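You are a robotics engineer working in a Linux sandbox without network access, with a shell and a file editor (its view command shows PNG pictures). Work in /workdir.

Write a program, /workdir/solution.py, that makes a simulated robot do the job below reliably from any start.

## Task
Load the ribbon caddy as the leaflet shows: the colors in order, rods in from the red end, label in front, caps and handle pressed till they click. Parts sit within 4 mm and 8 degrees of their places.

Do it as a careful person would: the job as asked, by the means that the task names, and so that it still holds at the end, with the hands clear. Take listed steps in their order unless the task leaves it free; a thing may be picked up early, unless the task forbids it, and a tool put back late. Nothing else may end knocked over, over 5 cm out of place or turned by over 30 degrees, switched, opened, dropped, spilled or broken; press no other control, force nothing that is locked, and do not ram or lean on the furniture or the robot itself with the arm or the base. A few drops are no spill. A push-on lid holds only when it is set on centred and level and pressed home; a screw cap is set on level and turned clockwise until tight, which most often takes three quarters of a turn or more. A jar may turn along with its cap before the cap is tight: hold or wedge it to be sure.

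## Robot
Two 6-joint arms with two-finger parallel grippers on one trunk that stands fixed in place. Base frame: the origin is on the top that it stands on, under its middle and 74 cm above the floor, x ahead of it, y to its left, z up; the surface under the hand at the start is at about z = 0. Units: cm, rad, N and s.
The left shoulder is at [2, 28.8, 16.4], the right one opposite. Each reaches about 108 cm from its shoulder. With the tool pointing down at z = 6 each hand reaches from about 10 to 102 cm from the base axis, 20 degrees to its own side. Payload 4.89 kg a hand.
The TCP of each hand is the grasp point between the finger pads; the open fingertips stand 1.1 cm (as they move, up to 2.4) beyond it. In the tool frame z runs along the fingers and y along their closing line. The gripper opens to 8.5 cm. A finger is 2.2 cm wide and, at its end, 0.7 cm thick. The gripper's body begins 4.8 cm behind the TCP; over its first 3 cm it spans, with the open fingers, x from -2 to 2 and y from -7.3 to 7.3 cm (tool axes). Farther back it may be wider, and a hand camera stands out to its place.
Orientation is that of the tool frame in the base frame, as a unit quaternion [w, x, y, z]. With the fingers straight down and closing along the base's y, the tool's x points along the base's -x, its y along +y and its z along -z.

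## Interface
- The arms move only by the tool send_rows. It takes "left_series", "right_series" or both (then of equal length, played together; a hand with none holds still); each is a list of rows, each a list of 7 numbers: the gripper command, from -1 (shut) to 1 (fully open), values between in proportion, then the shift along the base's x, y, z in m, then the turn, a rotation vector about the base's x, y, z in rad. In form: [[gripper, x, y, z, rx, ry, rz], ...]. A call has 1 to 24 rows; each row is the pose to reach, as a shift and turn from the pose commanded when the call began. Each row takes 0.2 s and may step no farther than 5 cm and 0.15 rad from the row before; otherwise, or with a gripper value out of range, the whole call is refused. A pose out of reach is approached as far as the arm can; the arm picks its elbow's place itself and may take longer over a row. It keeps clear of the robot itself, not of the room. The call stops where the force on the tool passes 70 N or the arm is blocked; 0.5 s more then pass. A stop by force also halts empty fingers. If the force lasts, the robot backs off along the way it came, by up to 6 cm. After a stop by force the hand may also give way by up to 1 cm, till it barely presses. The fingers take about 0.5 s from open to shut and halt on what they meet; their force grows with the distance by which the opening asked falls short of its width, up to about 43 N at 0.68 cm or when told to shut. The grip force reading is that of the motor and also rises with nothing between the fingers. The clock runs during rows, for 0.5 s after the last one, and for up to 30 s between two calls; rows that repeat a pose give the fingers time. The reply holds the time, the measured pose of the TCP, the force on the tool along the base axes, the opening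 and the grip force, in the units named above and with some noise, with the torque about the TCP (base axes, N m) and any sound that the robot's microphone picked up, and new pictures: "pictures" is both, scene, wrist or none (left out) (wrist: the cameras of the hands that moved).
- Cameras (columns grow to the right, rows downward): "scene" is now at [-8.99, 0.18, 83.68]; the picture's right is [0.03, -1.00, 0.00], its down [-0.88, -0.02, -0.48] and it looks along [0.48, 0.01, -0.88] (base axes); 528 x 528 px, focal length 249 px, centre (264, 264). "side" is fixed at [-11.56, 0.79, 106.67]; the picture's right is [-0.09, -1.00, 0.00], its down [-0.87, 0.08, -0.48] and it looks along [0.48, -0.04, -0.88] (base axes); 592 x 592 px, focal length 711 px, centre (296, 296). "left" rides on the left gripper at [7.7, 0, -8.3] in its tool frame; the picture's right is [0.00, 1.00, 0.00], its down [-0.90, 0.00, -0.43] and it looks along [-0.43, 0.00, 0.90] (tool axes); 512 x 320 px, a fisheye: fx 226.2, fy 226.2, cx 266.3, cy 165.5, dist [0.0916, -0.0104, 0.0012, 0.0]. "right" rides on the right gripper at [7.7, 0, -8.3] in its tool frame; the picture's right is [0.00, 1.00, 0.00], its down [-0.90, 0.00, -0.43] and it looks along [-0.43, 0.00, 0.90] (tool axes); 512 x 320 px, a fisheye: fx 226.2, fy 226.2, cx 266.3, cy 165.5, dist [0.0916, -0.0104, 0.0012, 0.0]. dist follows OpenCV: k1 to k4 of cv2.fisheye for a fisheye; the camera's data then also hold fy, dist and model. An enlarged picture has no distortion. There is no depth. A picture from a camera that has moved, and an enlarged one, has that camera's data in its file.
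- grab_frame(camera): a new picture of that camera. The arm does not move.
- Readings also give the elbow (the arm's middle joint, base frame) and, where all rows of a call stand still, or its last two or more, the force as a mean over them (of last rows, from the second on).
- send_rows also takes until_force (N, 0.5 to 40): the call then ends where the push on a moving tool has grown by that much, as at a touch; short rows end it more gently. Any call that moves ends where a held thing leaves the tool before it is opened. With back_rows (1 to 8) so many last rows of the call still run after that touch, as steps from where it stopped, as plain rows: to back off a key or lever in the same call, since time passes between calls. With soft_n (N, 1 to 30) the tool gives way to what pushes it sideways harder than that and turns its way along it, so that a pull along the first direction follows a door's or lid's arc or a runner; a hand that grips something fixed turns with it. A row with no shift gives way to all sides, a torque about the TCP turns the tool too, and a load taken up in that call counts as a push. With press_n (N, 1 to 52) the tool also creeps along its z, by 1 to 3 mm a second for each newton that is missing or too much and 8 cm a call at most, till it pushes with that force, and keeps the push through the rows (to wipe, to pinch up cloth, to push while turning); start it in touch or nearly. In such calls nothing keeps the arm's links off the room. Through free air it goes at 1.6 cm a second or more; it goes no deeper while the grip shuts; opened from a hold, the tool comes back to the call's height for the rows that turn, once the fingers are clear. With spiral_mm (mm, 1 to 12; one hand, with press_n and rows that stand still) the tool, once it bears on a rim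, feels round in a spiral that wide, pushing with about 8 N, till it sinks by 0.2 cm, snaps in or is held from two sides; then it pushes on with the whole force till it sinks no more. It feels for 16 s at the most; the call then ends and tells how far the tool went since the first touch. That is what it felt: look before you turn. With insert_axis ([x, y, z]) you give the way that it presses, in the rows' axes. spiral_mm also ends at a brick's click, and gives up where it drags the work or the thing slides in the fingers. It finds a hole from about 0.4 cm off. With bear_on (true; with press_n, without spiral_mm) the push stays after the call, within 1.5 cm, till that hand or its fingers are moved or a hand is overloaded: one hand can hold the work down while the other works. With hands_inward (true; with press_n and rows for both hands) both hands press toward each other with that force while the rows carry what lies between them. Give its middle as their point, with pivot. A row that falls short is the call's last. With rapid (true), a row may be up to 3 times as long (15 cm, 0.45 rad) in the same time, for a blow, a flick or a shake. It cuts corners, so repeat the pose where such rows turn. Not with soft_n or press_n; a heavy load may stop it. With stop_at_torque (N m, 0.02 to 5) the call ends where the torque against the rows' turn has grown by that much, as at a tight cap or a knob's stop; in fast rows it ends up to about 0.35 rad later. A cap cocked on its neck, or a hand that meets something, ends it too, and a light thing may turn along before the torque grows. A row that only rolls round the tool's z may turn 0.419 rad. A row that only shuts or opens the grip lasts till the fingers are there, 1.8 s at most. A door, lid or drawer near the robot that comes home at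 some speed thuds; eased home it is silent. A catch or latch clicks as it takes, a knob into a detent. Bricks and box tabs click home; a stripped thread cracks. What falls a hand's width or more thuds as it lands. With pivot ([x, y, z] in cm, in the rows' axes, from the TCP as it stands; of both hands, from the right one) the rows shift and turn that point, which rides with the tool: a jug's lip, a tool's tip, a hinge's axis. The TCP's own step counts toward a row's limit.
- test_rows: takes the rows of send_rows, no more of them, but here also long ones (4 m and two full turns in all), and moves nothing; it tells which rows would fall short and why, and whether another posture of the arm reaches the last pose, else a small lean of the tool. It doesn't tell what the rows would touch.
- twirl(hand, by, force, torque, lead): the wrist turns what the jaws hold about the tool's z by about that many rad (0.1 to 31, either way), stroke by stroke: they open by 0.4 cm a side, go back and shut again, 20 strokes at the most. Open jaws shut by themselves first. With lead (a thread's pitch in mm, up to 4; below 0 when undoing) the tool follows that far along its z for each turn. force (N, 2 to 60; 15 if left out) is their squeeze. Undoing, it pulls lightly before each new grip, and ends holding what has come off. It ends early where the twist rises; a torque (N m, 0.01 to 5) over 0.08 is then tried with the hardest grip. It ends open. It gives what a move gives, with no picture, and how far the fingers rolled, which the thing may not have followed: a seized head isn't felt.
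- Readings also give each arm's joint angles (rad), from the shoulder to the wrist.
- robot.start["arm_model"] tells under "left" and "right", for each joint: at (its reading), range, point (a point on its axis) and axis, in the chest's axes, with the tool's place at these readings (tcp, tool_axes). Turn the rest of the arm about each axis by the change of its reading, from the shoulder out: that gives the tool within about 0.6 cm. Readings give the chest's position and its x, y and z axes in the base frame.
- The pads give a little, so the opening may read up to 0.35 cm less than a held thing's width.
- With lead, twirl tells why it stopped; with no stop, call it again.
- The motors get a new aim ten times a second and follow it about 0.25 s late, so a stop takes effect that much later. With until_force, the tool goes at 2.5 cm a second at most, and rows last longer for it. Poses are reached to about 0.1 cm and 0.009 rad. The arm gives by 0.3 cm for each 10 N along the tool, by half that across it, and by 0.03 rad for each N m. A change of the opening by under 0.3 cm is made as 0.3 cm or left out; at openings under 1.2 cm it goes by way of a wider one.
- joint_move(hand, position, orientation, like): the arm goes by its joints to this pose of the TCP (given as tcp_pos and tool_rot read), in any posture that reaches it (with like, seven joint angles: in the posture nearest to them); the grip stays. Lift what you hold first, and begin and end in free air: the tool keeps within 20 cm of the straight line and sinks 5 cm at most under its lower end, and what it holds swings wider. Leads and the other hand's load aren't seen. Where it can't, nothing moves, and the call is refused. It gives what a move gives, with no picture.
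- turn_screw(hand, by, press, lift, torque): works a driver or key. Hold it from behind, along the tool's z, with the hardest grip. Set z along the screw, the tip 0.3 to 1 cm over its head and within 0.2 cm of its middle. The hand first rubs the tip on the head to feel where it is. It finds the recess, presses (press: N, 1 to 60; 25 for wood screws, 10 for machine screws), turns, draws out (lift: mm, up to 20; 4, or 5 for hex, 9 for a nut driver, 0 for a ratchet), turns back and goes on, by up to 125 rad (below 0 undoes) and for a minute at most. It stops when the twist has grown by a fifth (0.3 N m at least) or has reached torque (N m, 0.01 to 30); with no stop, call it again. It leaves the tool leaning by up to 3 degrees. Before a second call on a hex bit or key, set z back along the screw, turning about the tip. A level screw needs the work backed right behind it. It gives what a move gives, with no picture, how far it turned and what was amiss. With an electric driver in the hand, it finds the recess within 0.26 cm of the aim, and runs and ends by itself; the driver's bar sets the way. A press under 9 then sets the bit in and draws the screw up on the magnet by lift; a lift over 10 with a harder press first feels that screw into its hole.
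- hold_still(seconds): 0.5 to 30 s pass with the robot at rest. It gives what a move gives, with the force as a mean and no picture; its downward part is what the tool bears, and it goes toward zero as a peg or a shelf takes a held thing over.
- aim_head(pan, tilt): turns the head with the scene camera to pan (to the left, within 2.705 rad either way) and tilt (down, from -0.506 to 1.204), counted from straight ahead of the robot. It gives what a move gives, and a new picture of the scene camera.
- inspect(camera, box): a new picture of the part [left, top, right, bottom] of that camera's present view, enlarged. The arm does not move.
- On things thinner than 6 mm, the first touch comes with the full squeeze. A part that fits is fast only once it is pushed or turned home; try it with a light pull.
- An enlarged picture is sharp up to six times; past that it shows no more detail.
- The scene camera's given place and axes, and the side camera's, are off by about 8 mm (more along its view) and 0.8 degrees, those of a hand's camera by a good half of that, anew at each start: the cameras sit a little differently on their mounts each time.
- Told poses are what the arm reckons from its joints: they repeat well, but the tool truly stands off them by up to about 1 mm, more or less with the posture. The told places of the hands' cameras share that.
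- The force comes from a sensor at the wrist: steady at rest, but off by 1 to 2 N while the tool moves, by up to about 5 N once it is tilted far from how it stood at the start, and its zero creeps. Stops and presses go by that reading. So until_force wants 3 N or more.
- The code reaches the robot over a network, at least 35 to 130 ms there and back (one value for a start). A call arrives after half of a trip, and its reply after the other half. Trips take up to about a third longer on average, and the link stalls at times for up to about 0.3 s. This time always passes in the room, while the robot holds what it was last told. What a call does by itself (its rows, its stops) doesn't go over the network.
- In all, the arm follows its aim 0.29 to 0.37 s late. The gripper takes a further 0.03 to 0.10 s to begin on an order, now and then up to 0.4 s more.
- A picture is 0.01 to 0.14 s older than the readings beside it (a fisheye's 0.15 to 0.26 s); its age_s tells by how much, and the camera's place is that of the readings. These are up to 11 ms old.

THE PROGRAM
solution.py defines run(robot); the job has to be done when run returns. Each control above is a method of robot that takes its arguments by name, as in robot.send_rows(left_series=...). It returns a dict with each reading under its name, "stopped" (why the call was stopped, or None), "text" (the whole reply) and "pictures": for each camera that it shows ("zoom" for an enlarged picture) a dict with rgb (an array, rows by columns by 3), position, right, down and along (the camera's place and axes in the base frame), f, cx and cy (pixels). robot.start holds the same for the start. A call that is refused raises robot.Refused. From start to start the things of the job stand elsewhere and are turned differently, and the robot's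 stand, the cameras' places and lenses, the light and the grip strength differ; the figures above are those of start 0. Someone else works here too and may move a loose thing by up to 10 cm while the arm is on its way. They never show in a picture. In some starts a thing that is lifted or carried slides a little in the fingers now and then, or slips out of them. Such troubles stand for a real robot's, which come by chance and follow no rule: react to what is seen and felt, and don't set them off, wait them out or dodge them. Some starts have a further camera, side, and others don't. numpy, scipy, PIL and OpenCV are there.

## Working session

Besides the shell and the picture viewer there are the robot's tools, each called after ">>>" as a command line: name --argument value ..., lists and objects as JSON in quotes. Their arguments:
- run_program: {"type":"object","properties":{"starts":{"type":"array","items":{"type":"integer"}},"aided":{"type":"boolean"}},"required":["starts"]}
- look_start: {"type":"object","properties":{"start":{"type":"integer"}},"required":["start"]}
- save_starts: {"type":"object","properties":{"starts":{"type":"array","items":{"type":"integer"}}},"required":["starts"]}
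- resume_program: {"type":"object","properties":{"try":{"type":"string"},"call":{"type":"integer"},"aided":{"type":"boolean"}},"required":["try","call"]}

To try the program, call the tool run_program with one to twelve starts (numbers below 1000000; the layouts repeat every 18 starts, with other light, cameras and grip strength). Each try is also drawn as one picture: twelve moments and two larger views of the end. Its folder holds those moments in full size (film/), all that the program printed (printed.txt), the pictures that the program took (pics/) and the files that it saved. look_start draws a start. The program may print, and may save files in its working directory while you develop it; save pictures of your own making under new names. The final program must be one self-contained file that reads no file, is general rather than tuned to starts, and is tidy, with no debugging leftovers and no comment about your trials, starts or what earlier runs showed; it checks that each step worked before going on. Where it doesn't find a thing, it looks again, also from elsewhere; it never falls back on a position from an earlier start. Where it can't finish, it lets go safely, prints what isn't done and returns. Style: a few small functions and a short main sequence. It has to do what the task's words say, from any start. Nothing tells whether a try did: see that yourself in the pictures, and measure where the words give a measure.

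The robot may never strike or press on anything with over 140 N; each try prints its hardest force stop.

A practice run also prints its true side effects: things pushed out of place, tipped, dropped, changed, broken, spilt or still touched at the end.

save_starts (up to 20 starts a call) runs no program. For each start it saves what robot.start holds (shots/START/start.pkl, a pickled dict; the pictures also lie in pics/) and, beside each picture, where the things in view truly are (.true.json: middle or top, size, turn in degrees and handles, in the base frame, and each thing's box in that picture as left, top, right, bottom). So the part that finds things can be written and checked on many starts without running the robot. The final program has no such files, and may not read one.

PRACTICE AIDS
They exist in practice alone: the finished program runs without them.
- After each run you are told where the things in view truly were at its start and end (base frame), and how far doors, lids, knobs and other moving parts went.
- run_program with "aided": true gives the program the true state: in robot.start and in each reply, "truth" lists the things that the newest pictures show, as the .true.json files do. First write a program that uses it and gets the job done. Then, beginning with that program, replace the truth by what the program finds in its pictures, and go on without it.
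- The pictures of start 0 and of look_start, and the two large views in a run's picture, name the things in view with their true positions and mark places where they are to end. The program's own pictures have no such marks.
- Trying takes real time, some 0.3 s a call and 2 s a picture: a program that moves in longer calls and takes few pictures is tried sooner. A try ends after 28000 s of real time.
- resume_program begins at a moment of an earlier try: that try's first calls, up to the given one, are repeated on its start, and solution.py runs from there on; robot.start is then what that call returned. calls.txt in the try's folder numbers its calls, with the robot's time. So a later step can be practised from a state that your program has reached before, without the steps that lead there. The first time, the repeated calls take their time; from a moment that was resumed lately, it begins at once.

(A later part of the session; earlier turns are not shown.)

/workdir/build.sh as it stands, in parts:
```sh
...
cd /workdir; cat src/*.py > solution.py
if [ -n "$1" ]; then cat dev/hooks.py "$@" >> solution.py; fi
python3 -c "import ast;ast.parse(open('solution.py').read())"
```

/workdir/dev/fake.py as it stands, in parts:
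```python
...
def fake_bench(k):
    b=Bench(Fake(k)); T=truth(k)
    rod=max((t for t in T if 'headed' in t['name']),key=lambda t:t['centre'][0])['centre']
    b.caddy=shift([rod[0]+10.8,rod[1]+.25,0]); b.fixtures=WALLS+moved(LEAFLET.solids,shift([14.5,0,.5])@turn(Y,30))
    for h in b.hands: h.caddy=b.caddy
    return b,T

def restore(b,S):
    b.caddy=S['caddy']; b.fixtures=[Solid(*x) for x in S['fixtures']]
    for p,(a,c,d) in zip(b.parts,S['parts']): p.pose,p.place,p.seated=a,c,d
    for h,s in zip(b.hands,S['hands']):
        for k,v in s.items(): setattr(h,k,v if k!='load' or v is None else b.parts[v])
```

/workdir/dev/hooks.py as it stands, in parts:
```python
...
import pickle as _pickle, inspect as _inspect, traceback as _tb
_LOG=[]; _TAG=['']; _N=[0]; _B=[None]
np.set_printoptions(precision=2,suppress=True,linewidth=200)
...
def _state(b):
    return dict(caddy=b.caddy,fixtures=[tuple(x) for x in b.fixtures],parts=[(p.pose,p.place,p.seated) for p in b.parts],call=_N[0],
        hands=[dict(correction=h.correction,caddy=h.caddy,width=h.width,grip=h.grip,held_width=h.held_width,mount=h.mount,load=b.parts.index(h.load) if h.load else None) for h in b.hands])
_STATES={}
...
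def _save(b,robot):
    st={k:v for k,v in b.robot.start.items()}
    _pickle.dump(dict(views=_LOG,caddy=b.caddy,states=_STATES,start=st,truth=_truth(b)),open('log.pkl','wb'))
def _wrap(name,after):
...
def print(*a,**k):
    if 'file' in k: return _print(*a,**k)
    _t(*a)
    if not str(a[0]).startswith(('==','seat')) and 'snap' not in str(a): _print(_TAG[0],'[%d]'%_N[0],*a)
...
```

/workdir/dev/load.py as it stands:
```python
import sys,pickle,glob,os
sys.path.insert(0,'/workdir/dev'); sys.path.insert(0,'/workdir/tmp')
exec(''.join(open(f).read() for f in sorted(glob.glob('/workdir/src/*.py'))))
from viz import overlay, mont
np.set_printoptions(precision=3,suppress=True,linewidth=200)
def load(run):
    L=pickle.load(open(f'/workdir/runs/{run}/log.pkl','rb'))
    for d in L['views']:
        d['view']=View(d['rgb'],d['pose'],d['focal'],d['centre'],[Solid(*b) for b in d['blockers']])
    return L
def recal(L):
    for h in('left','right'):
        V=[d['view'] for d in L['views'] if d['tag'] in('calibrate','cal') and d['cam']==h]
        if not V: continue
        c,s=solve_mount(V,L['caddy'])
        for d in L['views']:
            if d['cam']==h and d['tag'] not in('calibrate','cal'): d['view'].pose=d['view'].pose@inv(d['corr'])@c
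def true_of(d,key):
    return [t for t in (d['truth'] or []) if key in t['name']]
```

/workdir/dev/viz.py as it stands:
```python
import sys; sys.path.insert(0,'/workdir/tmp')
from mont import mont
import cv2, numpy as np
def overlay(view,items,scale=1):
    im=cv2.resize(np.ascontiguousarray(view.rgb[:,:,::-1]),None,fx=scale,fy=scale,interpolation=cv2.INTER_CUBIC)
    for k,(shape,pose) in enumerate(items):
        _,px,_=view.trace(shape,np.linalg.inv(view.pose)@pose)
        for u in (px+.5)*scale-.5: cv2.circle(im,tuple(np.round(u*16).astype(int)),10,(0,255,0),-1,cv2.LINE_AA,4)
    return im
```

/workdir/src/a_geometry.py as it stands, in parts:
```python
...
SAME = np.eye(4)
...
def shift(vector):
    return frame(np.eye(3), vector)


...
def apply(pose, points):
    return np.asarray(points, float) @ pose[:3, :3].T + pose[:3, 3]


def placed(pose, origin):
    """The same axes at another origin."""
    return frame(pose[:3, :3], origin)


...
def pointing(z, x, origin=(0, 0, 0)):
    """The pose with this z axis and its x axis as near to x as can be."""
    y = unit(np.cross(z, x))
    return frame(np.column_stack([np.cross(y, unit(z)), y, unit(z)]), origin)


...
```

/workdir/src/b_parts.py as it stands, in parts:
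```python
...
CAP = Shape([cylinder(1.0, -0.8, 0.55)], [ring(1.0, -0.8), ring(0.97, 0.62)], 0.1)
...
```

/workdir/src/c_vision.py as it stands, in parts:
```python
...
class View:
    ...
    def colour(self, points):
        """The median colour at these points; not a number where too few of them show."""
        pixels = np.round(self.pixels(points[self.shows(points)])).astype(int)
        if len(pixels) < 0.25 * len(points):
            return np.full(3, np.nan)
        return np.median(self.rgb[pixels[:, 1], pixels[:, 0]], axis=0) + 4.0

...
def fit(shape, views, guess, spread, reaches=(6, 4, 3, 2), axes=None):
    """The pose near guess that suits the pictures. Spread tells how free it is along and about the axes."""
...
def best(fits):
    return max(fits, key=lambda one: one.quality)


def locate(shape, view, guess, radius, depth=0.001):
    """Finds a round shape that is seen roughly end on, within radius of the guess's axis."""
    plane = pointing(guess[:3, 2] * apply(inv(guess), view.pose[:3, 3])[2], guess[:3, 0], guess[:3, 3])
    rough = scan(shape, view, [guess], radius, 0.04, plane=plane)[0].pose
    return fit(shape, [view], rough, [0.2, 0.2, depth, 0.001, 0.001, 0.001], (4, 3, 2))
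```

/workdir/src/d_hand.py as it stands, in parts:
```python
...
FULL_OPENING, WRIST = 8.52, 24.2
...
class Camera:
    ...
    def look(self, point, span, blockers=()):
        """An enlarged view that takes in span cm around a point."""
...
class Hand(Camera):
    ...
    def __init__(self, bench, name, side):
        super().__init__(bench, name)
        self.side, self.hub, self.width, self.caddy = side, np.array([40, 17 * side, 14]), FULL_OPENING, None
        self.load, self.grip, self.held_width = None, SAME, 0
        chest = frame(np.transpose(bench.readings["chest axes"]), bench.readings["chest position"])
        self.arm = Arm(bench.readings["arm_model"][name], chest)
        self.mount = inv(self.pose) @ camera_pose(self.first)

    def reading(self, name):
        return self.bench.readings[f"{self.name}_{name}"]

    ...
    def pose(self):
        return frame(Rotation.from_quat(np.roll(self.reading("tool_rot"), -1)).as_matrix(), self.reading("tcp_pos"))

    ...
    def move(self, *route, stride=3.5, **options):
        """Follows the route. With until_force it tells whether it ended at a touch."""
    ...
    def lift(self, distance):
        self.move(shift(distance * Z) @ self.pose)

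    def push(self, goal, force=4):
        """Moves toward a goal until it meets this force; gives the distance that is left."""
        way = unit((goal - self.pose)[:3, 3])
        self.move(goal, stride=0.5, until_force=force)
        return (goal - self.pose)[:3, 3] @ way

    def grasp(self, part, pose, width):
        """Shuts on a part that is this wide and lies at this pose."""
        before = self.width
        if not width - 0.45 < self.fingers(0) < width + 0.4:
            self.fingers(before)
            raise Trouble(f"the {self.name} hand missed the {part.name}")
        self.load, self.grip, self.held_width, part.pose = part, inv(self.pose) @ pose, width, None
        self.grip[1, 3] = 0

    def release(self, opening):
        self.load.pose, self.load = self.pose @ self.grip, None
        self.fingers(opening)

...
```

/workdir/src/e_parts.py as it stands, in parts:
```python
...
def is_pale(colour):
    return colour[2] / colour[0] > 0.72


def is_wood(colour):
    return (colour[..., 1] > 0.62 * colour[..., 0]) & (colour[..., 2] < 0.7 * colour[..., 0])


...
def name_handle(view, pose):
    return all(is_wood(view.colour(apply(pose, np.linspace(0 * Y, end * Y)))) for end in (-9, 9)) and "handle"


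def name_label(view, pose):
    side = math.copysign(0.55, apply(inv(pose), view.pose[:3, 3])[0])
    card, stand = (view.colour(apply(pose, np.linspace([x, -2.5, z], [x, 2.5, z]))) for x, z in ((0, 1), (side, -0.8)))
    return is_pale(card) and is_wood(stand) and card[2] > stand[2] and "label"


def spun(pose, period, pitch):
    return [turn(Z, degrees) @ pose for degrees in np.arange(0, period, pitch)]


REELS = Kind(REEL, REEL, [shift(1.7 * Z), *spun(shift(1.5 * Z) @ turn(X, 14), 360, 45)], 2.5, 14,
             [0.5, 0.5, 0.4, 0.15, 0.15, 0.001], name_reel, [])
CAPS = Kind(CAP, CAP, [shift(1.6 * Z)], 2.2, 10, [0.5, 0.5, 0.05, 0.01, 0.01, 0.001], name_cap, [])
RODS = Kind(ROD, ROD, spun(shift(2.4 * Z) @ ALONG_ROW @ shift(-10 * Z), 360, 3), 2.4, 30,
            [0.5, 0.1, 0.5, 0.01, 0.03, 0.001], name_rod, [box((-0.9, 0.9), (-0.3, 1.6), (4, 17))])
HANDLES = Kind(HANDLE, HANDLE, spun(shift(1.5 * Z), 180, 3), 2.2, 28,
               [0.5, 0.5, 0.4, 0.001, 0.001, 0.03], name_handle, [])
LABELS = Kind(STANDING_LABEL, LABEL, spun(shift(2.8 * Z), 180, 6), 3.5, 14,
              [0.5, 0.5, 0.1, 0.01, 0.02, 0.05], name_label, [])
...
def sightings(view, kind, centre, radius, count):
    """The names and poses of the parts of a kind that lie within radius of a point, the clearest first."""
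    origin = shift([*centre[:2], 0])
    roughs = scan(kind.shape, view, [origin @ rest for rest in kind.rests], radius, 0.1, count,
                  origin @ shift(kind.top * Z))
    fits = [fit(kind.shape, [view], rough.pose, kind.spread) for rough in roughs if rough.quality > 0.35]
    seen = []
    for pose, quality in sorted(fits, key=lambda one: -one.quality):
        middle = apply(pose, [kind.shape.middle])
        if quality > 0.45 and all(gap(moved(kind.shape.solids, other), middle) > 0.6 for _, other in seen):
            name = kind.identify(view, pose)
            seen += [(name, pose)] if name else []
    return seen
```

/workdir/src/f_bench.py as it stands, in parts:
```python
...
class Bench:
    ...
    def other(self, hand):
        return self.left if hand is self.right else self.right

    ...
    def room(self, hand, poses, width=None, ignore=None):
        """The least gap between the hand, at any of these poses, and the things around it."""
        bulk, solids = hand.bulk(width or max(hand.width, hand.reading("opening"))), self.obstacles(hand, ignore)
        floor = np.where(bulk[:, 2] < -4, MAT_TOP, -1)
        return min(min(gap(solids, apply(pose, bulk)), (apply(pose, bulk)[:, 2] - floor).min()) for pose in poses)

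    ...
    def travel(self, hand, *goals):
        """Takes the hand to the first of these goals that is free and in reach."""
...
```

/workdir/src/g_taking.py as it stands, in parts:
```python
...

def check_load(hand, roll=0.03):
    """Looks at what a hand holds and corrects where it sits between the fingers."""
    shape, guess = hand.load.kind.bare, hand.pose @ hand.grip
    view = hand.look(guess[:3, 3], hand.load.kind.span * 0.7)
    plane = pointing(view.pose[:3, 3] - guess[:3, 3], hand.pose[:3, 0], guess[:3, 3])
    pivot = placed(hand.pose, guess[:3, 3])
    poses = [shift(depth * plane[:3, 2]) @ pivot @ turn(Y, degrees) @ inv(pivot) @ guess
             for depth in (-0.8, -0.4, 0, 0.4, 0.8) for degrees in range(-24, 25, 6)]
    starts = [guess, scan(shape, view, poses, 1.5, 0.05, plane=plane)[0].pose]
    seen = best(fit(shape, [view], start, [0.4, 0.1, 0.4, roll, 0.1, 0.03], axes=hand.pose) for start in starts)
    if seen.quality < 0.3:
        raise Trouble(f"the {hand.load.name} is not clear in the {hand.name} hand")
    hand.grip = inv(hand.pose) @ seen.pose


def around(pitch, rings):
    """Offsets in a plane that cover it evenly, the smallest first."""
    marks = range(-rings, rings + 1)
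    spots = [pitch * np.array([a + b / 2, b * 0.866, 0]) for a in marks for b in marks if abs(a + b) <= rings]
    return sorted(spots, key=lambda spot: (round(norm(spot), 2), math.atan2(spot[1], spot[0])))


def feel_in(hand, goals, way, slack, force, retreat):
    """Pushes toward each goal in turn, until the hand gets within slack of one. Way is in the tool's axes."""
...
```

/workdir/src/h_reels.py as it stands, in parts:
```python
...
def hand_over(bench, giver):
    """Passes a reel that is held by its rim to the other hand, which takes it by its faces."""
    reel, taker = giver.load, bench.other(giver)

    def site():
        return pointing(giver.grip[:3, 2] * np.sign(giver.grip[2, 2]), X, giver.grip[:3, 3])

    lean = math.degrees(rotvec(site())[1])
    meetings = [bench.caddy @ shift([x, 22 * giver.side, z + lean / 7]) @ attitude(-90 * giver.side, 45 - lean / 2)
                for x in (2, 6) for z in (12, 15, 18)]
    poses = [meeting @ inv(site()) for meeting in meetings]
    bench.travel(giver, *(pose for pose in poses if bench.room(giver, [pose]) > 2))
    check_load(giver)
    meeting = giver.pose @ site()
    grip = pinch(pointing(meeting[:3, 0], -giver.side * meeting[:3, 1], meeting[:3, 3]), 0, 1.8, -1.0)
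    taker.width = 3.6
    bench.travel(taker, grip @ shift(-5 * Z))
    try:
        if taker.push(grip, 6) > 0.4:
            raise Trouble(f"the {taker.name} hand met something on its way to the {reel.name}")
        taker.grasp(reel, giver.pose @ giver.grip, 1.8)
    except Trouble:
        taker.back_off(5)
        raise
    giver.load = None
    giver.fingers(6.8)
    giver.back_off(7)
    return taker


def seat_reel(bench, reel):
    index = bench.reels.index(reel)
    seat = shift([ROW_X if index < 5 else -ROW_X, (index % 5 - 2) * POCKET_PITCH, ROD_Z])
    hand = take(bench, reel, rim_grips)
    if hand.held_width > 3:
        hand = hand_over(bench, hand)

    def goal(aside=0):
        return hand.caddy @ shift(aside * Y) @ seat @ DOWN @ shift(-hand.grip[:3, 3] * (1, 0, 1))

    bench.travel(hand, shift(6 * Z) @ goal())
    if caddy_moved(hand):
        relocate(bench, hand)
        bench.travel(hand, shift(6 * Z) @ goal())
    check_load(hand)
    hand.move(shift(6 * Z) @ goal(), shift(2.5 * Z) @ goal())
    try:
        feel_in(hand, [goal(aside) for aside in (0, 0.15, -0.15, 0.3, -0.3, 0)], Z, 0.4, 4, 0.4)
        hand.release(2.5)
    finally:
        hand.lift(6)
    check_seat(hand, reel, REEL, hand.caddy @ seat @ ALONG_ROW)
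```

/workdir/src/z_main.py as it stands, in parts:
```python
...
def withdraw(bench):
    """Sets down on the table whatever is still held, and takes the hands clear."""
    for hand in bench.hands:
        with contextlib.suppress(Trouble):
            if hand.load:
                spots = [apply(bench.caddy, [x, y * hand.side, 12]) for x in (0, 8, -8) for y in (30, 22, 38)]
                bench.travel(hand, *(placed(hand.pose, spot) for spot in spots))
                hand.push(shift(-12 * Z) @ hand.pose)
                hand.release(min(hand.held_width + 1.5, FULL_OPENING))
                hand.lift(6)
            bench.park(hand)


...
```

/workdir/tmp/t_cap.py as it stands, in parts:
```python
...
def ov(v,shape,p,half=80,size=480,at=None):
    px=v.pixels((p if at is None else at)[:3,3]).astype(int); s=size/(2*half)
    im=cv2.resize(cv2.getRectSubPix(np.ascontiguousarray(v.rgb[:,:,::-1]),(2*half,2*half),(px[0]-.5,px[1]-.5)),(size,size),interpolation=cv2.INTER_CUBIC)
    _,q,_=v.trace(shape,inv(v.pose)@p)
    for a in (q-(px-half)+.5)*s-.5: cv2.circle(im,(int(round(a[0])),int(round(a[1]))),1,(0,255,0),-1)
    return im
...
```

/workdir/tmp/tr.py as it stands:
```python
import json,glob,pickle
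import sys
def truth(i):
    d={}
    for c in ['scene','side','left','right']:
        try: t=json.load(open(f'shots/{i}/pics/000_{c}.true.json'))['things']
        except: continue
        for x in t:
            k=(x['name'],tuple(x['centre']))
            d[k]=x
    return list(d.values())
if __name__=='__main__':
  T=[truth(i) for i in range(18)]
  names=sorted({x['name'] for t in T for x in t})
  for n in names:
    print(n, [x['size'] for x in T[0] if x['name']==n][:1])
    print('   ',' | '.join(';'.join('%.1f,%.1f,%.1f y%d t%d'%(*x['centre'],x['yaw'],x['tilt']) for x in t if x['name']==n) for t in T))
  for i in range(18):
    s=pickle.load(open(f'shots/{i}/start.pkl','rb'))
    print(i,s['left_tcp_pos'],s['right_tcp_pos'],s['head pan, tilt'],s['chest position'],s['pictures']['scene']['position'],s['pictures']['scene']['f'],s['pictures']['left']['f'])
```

```bash
cd /workdir && sed -n '510,530p' runs/031_start0/calls.txt | cut -c1-200; cat > tmp/t_white.py <<'EOF'
exec(open('/workdir/dev/load.py').read()); exec(open('/workdir/dev/fake.py').read())
L=load('031_start0'); S=L['states']['white reel']
b,T=fake_bench(0); restore(b,S)
print(S['call'],b.caddy[:3,3])
EOF
python3 tmp/t_white.py; cat dev/top1.py; cat dev/peek.py
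```

```text
510 499.3 s test_rows
511 503.3 s test_rows
512 505.1 s send_rows
513 509.2 s send_rows
514 510.2 s send_rows
515 511.9 s send_rows
516 513.1 s send_rows
517 513.6 s test_rows
518 513.8 s test_rows
519 514.4 s test_rows
520 514.7 s test_rows
521 515.3 s test_rows
522 515.5 s test_rows
523 516.3 s test_rows
524 516.5 s test_rows
525 517.4 s test_rows
526 517.6 s test_rows
527 518.2 s test_rows
528 518.3 s test_rows
529 519.5 s send_rows
530 519.8 s test_rows
457 [29.613 -2.577  0.117]
def run(robot):
    b=_bench(robot,'025_start0','handle')
    try:
        b.park(b.left)
        survey(b,apply(b.caddy,[10.3,0,2]),[HANDLES]); print(b.handle.pose[:3,3])
        survey(b,apply(b.caddy,[-11.4,-17.5,2]),[LABELS]); print(b.label.pose[:3,3])
        seat_handle(b,b.handle)
        _mark(b,'label')
        relocate(b,b.right)
        seat_label(b,b.label)
        _mark(b,'end')
        b.park(b.right)
    finally: _save(b,robot)
def run(robot):
    b=_bench(robot,'022_start0','cap0')
    h=b.left; r=b.right; h.width=0; r.width=0
    try:
        tip=h.caddy@shift([ROW_X,WALL_OUT+1.1,ROD_Z])@ALONG_ROW
        seen=locate(ROD_STUB,h.look(tip[:3,3],4),tip,.8); print(seen.quality,seen.pose[:3,3]); tip=seen.pose
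        h.move(tip@shift(2*Z)@inv(h.grip))
        check_load(h)
        h.grip=pointing(h.grip[:3,2],Y,h.grip[:3,3])
        h.move(tip@shift(1.1*Z)@inv(h.grip))
        def show(rep): print('cap y %.2f'%((h.pose@h.grip)[1,3]-tip[1,3]),(h.pose@h.grip-tip)[[0,2],3],'R %.2f'%(r.pose[1,3]-R0),np.array(h.reading('wrist_force')),np.array(r.reading('wrist_force')),h.reading('opening'),[l for l in rep['text'].split('\n') if 'click' in l.lower() or 'sound' in l.lower()])
        R0=r.pose[1,3]
        for k in range(22):
            row=lambda y:[[-1,0,y/100,0,0,0,0]]*2
            rep=b.call('send_rows',left_series=row(-.12),right_series=row(.12 if h.reading('wrist_force')[1]>6 else 0)); show(rep)
            if h.reading('wrist_force')[1]>38: break
        h.look(tip[:3,3],6)
        _mark(b,'pressed')
    finally: _save(b,robot)
```

```bash
cd /workdir && python3 - <<'EOF'
def sub(p,old,new):
    s=open(p).read(); assert s.count(old)==1,(p,old,s.count(old)); open(p,'w').write(s.replace(old,new))
p='src/e_parts.py'; s=open(p).read()
sub(p,s[s.index("def name_label"):s.index("def spun")],'''def name_label(view, pose):
    side = math.copysign(0.6, apply(inv(pose), view.pose[:3, 3])[0])
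    edge, stand = (view.colour(apply(pose, np.linspace([x, -2.5, z], [x, 2.5, z]))) for x, z in ((0, 1.7), (side, -0.8)))
    shares = stand / edge
    return is_pale(edge) and shares[2] < 0.9 * shares[0] and shares[2] < 0.9 and "label"


''')
sub(p,'''    fits = [fit(kind.shape, [view], rough.pose, kind.spread) for rough in roughs if rough.quality > 0.35]
''','''    fits = [best(fit(kind.shape, [view], rough.pose @ shift(nudge * X), kind.spread) for nudge in (0, -0.5, 0.5))
            for rough in roughs if rough.quality > 0.35]
''')
EOF
cat > tmp/t_sight.py <<'EOF'
exec(open('/workdir/dev/load.py').read())
import time
for run in sys.argv[1:]:
    L=load(run); c=L['caddy']
    for i,d in enumerate(L['views']):
        if d['tag']!='regard' or d['step']!='stock': continue
        y=apply(inv(c),d['point'])[1]; t0=time.time(); out=[]
        for kind in ([REELS,CAPS,LABELS] if abs(y)>3 else [RODS,HANDLES]):
            for name,p in sightings(d['view'],kind,d['point'],12,6):
                T=[t for t in d['truth'] if all(w in t['name'].split() for w in name.split()) and (name!='rod' or 'headed' in t['name'])]
                m=apply(p,kind.shape.middle)
                out.append('%s %.2f'%(name,min([norm(m-t['centre']) for t in T]+[99])))
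        print(run,i,'%.1fs'%(time.time()-t0),out)
EOF
python3 tmp/t_sight.py 031_start0 031_start4
python3 - <<'EOF'
exec(open('/workdir/dev/load.py').read())
for r in ('029_start0','030_start0'):
  L=load(r)
  for d in L['views']: print(r,d['tag'],d['openings'])
EOF
```

```text
031_start0 7 2.6s ['blue reel 0.09', 'yellow reel 0.31', 'brown reel 0.48']
031_start0 8 1.3s ['red reel 0.52', 'brown reel 0.35']
031_start0 9 1.6s ['white reel 0.21']
031_start0 10 1.8s ['blue reel 0.35', 'cap 0.15', 'cap 0.15']
031_start0 16 2.3s ['purple reel 0.13', 'pink reel 0.10', 'black reel 0.28']
031_start0 17 2.6s ['green reel 0.10', 'pink reel 0.66']
031_start0 18 3.1s ['green reel 0.06', 'orange reel 0.63']
031_start0 19 2.6s ['orange reel 0.66', 'purple reel 0.86', 'label 0.15']
031_start0 20 4.7s ['rod 0.24', 'rod 0.19', 'handle 25.12']
031_start0 21 4.3s ['handle 0.15']
031_start4 7 2.3s ['yellow reel 0.18', 'white reel 0.14']
031_start4 8 1.9s ['red reel 0.10', 'white reel 0.67']
031_start4 9 1.8s ['brown reel 0.44']
031_start4 10 1.8s ['blue reel 0.98', 'cap 0.14', 'cap 0.13']
031_start4 16 1.9s ['black reel 0.19', 'pink reel 0.14', 'purple reel 0.08']
031_start4 17 0.7s ['pink reel 0.64']
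031_start4 18 1.0s ['green reel 0.46', 'orange reel 0.36']
031_start4 19 2.5s ['purple reel 0.91', 'orange reel 0.80', 'green reel 0.55', 'label 0.08']
031_start4 20 4.6s ['rod 0.18', 'rod 0.28', 'handle 24.97']
031_start4 21 5.6s ['handle 0.12']
029_start0 regard {'left': 3.05, 'right': 0.0}
029_start0 regard {'left': 3.05, 'right': 0.0}
029_start0 examine {'left': 3.05, 'right': 2.81}
029_start0 run {'left': 3.05, 'right': 1.63}
029_start0 run {'left': 3.05, 'right': 1.63}
029_start0 run {'left': 3.05, 'right': 1.63}
029_start0 run {'left': 3.05, 'right': 1.63}
030_start0 regard {'left': 3.05, 'right': 0.0}
030_start0 regard {'left': 3.05, 'right': 0.0}
030_start0 examine {'left': 3.05, 'right': 2.81}
030_start0 check_load {'left': 3.05, 'right': 1.61}
030_start0 regard {'left': 3.05, 'right': 3.05}
030_start0 examine {'left': 3.05, 'right': 2.04}
030_start0 check_load {'left': 3.05, 'right': 0.19}
030_start0 seat_label {'left': 3.05, 'right': 1.27}
```

```bash
cd /workdir && python3 - <<'EOF'
def sub(p,old,new):
    s=open(p).read(); assert s.count(old)==1,(p,old,s.count(old)); open(p,'w').write(s.replace(old,new))
sub('src/e_parts.py','''    return all(is_wood(view.colour(apply(pose, np.linspace(0 * Y, end * Y)))) for end in (-9, 9)) and "handle"
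''','''    strips = [np.linspace([x, 0, 0.55], [x, end, 0.55]) for x in (-0.42, 0.42) for end in (-8, 8)]
    return all(is_wood(view.colour(apply(pose, strip))) for strip in strips) and "handle"
''')
sub('src/d_hand.py','''        self.load, self.grip, self.held_width = None, SAME, 0
''','''        self.load, self.grip, self.held_width, self.picked_at = None, SAME, 0, None
''')
sub('src/d_hand.py','''        self.grip[1, 3] = 0
''','''        self.grip[1, 3], self.picked_at = 0, self.pose
''')
sub('src/g_taking.py','''def check_load(hand, roll=0.03):''','''def set_down(bench, hand):
    """Puts what a hand holds on a free spot of the mat, in the attitude in which it was picked up."""
    opening, load = min(hand.held_width + 1.4, FULL_OPENING), hand.picked_at @ hand.grip
    spots = [apply(bench.caddy, [x, y * hand.side, 0]) for y in (24, 19, 28) for x in (4, 9, -2, -8)]
    poses = [shift((spot - load[:3, 3]) * (1, 1, 0)) @ hand.picked_at for spot in spots]
    bench.travel(hand, *(shift(3 * Z) @ pose for pose in poses if bench.room(hand, [pose], opening) > 1))
    hand.push(shift(-hand.pose[2, 3] * Z) @ hand.pose)
    hand.release(opening)
    hand.lift(6)


def check_load(hand, roll=0.03):''')
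sub('src/h_reels.py','''    bench.travel(giver, *(pose for pose in poses if bench.room(giver, [pose]) > 2))
''','''    try:
        bench.travel(giver, *(pose for pose in poses if bench.room(giver, [pose]) > 2))
    except NoWay:
        set_down(bench, giver)
        raise
''')
sub('src/j_caps.py','''    check_load(hand)
    to_tool, way = inv(pointing(hand.grip[:3, 2], Y, hand.grip[:3, 3])), -hand.grip[:3, 2]
    try:
        feel_in(hand, [stub @ shift(aside) @ to_tool for aside in around(0.2, 2)], way, 0.2, 4, 0.6)
    except Trouble:
        hand.move(stub @ shift(2.5 * Z) @ to_tool)
        raise
''','''    cap = hand.pose @ hand.grip
    hand.grip = inv(hand.pose) @ locate(CAP, hand.look(cap[:3, 3], 7), cap, 0.8).pose
    to_tool, way = inv(hand.grip), -hand.grip[:3, 2]
    try:
        feel_in(hand, [stub @ shift(aside) @ to_tool for aside in around(0.2, 1)], way, 0.2, 4, 0.6)
    except Trouble:
        hand.move(stub @ shift(2.5 * Z) @ to_tool)
        if hand.reading("opening") > 1:
            set_down(bench, hand)
        raise
''')
sub('src/z_main.py','''                spots = [apply(bench.caddy, [x, y * hand.side, 12]) for x in (0, 8, -8) for y in (30, 22, 38)]
                bench.travel(hand, *(placed(hand.pose, spot) for spot in spots))
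                hand.push(shift(-12 * Z) @ hand.pose)
                hand.release(min(hand.held_width + 1.5, FULL_OPENING))
                hand.lift(6)
''','''                set_down(bench, hand)
''')
sub('dev/hooks.py','''    snd=[''','''    if control=='test_rows' and 'fall short' in r['text']:
        h=self.left if 'left_series' in k else self.right
        _TR.append(dict(call=_N[0],hand=h.name,q=h.reading('joint angles'),pose=h.pose,rows=list(k.values())[0],text=r['text'],other=self.other(h).reading('joint angles')))
    snd=[''')
sub('dev/hooks.py','''_LOG=[];''','''_TR=[]; _LOG=[];''')
sub('dev/hooks.py','''dict(views=_LOG,''','''dict(views=_LOG,tests=_TR,''')
sub('dev/hooks.py','''held_width=h.held_width,''','''held_width=h.held_width,picked_at=h.picked_at,''')
EOF
cat > tmp/t_cap2.py <<'EOF'
exec(open('/workdir/tmp/t_cap.py').read().split("if __name__")[0])
rows=[]
for run,idx in (('031_start4',(87,98)),('024_start0',None),('025_start0',None)):
  L=load(run)
  for i in idx or [i for i,d in enumerate(L['views']) if d['tag']=='check_load']:
    d=L['views'][i]; v=d['view']; tool=d['tools']['left']; guess=tool@d['grips']['left']
    f=locate(CAP,v,guess,.8)
    print(run,i,round(f.quality,2),(f.pose-guess)[:3,3],f.pose[:3,3],[t['centre'] for t in true_of(d,'rod cap')])
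    rows.append(ov(v,CAP,f.pose,160,at=guess))
cv2.imwrite('tmp/a.png',np.hstack(rows[:4]))
EOF
python3 tmp/t_cap2.py; python3 tmp/t_sight.py 031_start0 031_start4 | grep -E "rod|handle"
```

```text
031_start4 87 0.49 [ 0.029 -0.001 -0.132] [33.258 15.335  4.332] [[33.2, 15.5, 4.4], [16.4, 23.3, 1.6]]
031_start4 98 0.18 [ 0.213  0.001 -0.025] [25.833 15.339  4.483] [[33.3, 13.2, 4.5], [25.6, 15.4, 4.5]]
024_start0 2 0.11 [-0.08  -0.001  0.287] [33.17  10.262  5.238] [[33.2, 10.3, 5.0], [17.0, 17.0, 1.6]]
025_start0 2 0.48 [-0.051  0.     0.029] [33.247 10.191  4.577] [[33.3, 10.4, 4.6], [17.0, 17.0, 1.6]]
025_start0 6 0.29 [-0.111 -0.    -0.057] [25.504 10.255  4.406] [[33.4, 8.1, 4.5], [25.6, 10.4, 4.5]]
031_start0 20 3.7s ['rod 0.24', 'rod 0.19']
031_start0 21 4.1s ['handle 0.15']
031_start4 20 4.3s ['rod 0.18', 'rod 0.28']
031_start4 21 3.8s ['handle 0.12']
```

```bash
cd /workdir && sed -i 's/cv2.imwrite.*/rows.append(rows[0]*0); cv2.imwrite("tmp\/a.png",np.vstack([np.hstack(rows[:3]),np.hstack(rows[3:6])]))/' tmp/t_cap2.py && python3 tmp/t_cap2.py >/dev/null
```

```text
(no output)
```

View /workdir/tmp/a.png

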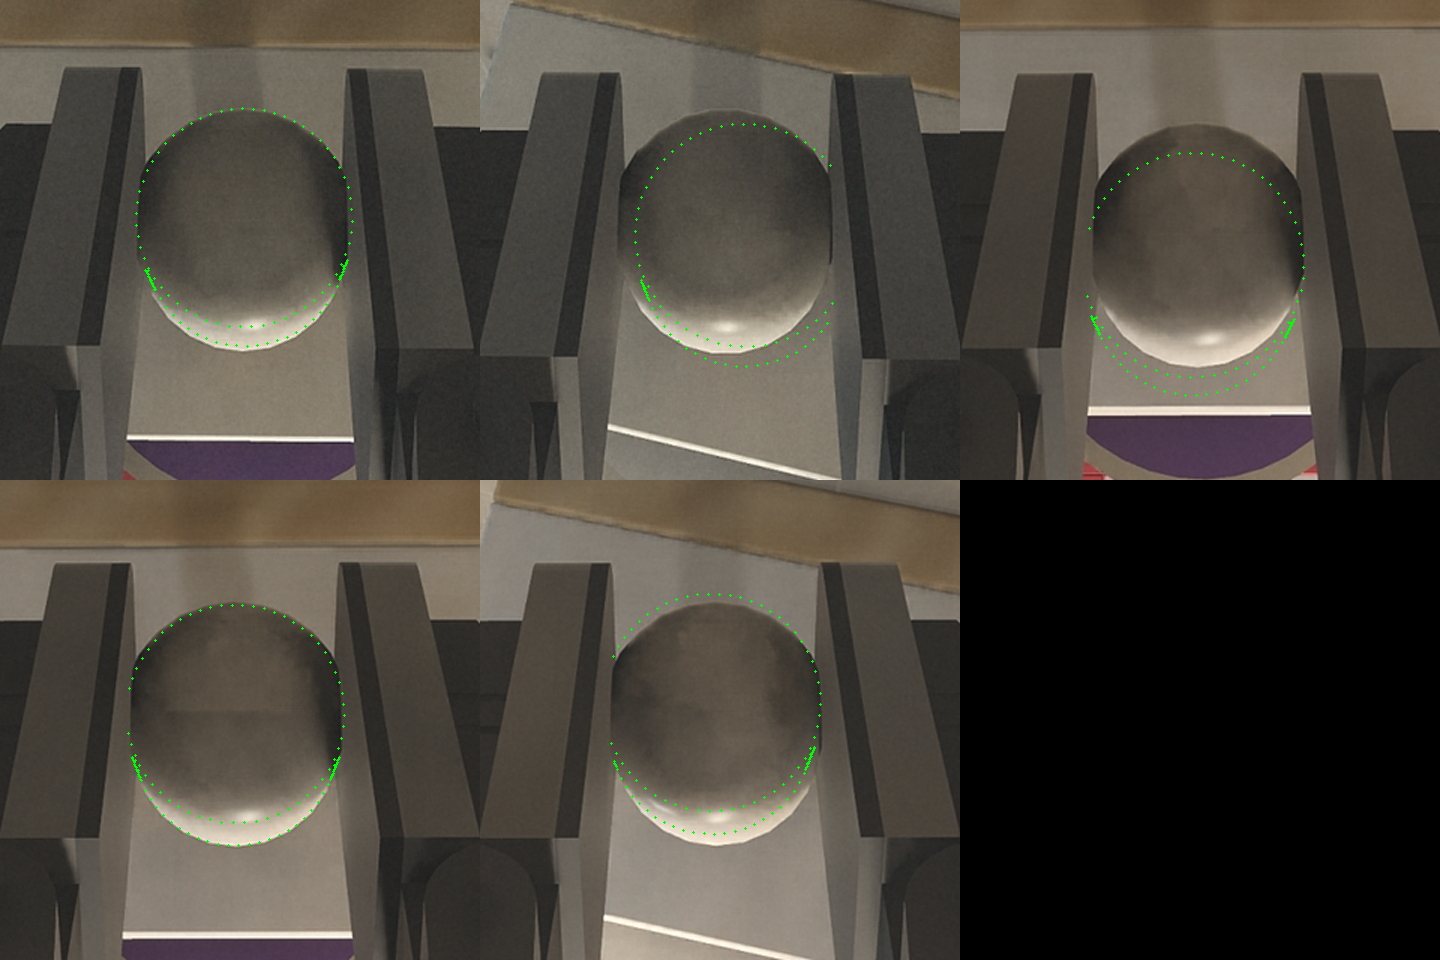

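```bash
cd /workdir && cat > tmp/t_cap2.py <<'EOF'
exec(open('/workdir/tmp/t_cap.py').read().split("if __name__")[0])
rows=[]
for run,idx in (('031_start4',(87,98)),('024_start0',None),('025_start0',None)):
  L=load(run)
  for i in idx or [i for i,d in enumerate(L['views']) if d['tag']=='check_load']:
    d=L['views'][i]; v=d['view']; tool=d['tools']['left']; guess=tool@d['grips']['left']
    F=[fit(CAP,[v],guess@shift(o*Y),[0.03,0.1,0.05,.01,.001,.001],(4,3,2)) for o in np.arange(-.6,.61,.075)]
    f=best(F)
    print(run,i,round(f.quality,2),(f.pose-guess)[:3,3],f.pose[:3,3],[t['centre'] for t in true_of(d,'rod cap')],np.round([x.quality for x in F],2))
    rows.append(ov(v,CAP,f.pose,160,at=guess))
rows.append(rows[0]*0); cv2.imwrite("tmp/a.png",np.vstack([np.hstack(rows[:3]),np.hstack(rows[3:6])]))
EOF
python3 tmp/t_cap2.py
```

```text
031_start4 87 0.5 [ 0.01   0.073 -0.093] [33.24  15.409  4.37 ] [[33.2, 15.5, 4.4], [16.4, 23.3, 1.6]] [0.08 0.1  0.08 0.08 0.09 0.09 0.09 0.21 0.48 0.5  0.5  0.35 0.31 0.23 0.18 0.17 0.12]
031_start4 98 0.53 [ 0.011  0.059 -0.091] [25.63  15.398  4.417] [[33.3, 13.2, 4.5], [25.6, 15.4, 4.5]] [0.09 0.05 0.07 0.07 0.07 0.09 0.17 0.22 0.25 0.53 0.51 0.37 0.21 0.19 0.17 0.21 0.15]
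024_start0 2 0.56 [-0.037  0.015  0.025] [33.213 10.278  4.976] [[33.2, 10.3, 5.0], [17.0, 17.0, 1.6]] [0.11 0.1  0.08 0.11 0.08 0.2  0.23 0.54 0.56 0.26 0.26 0.16 0.17 0.13 0.16 0.13 0.14]
025_start0 2 0.6 [-0.05   0.068  0.031] [33.248 10.259  4.579] [[33.3, 10.4, 4.6], [17.0, 17.0, 1.6]] [0.06 0.07 0.09 0.09 0.2  0.19 0.25 0.44 0.6  0.3  0.23 0.17 0.17 0.16 0.17 0.22 0.21]
025_start0 6 0.51 [-0.041  0.042  0.032] [25.573 10.297  4.495] [[33.4, 8.1, 4.5], [25.6, 10.4, 4.5]] [0.04 0.04 0.05 0.04 0.08 0.22 0.23 0.5  0.51 0.27 0.23 0.17 0.19 0.14 0.15 0.17 0.18]
```

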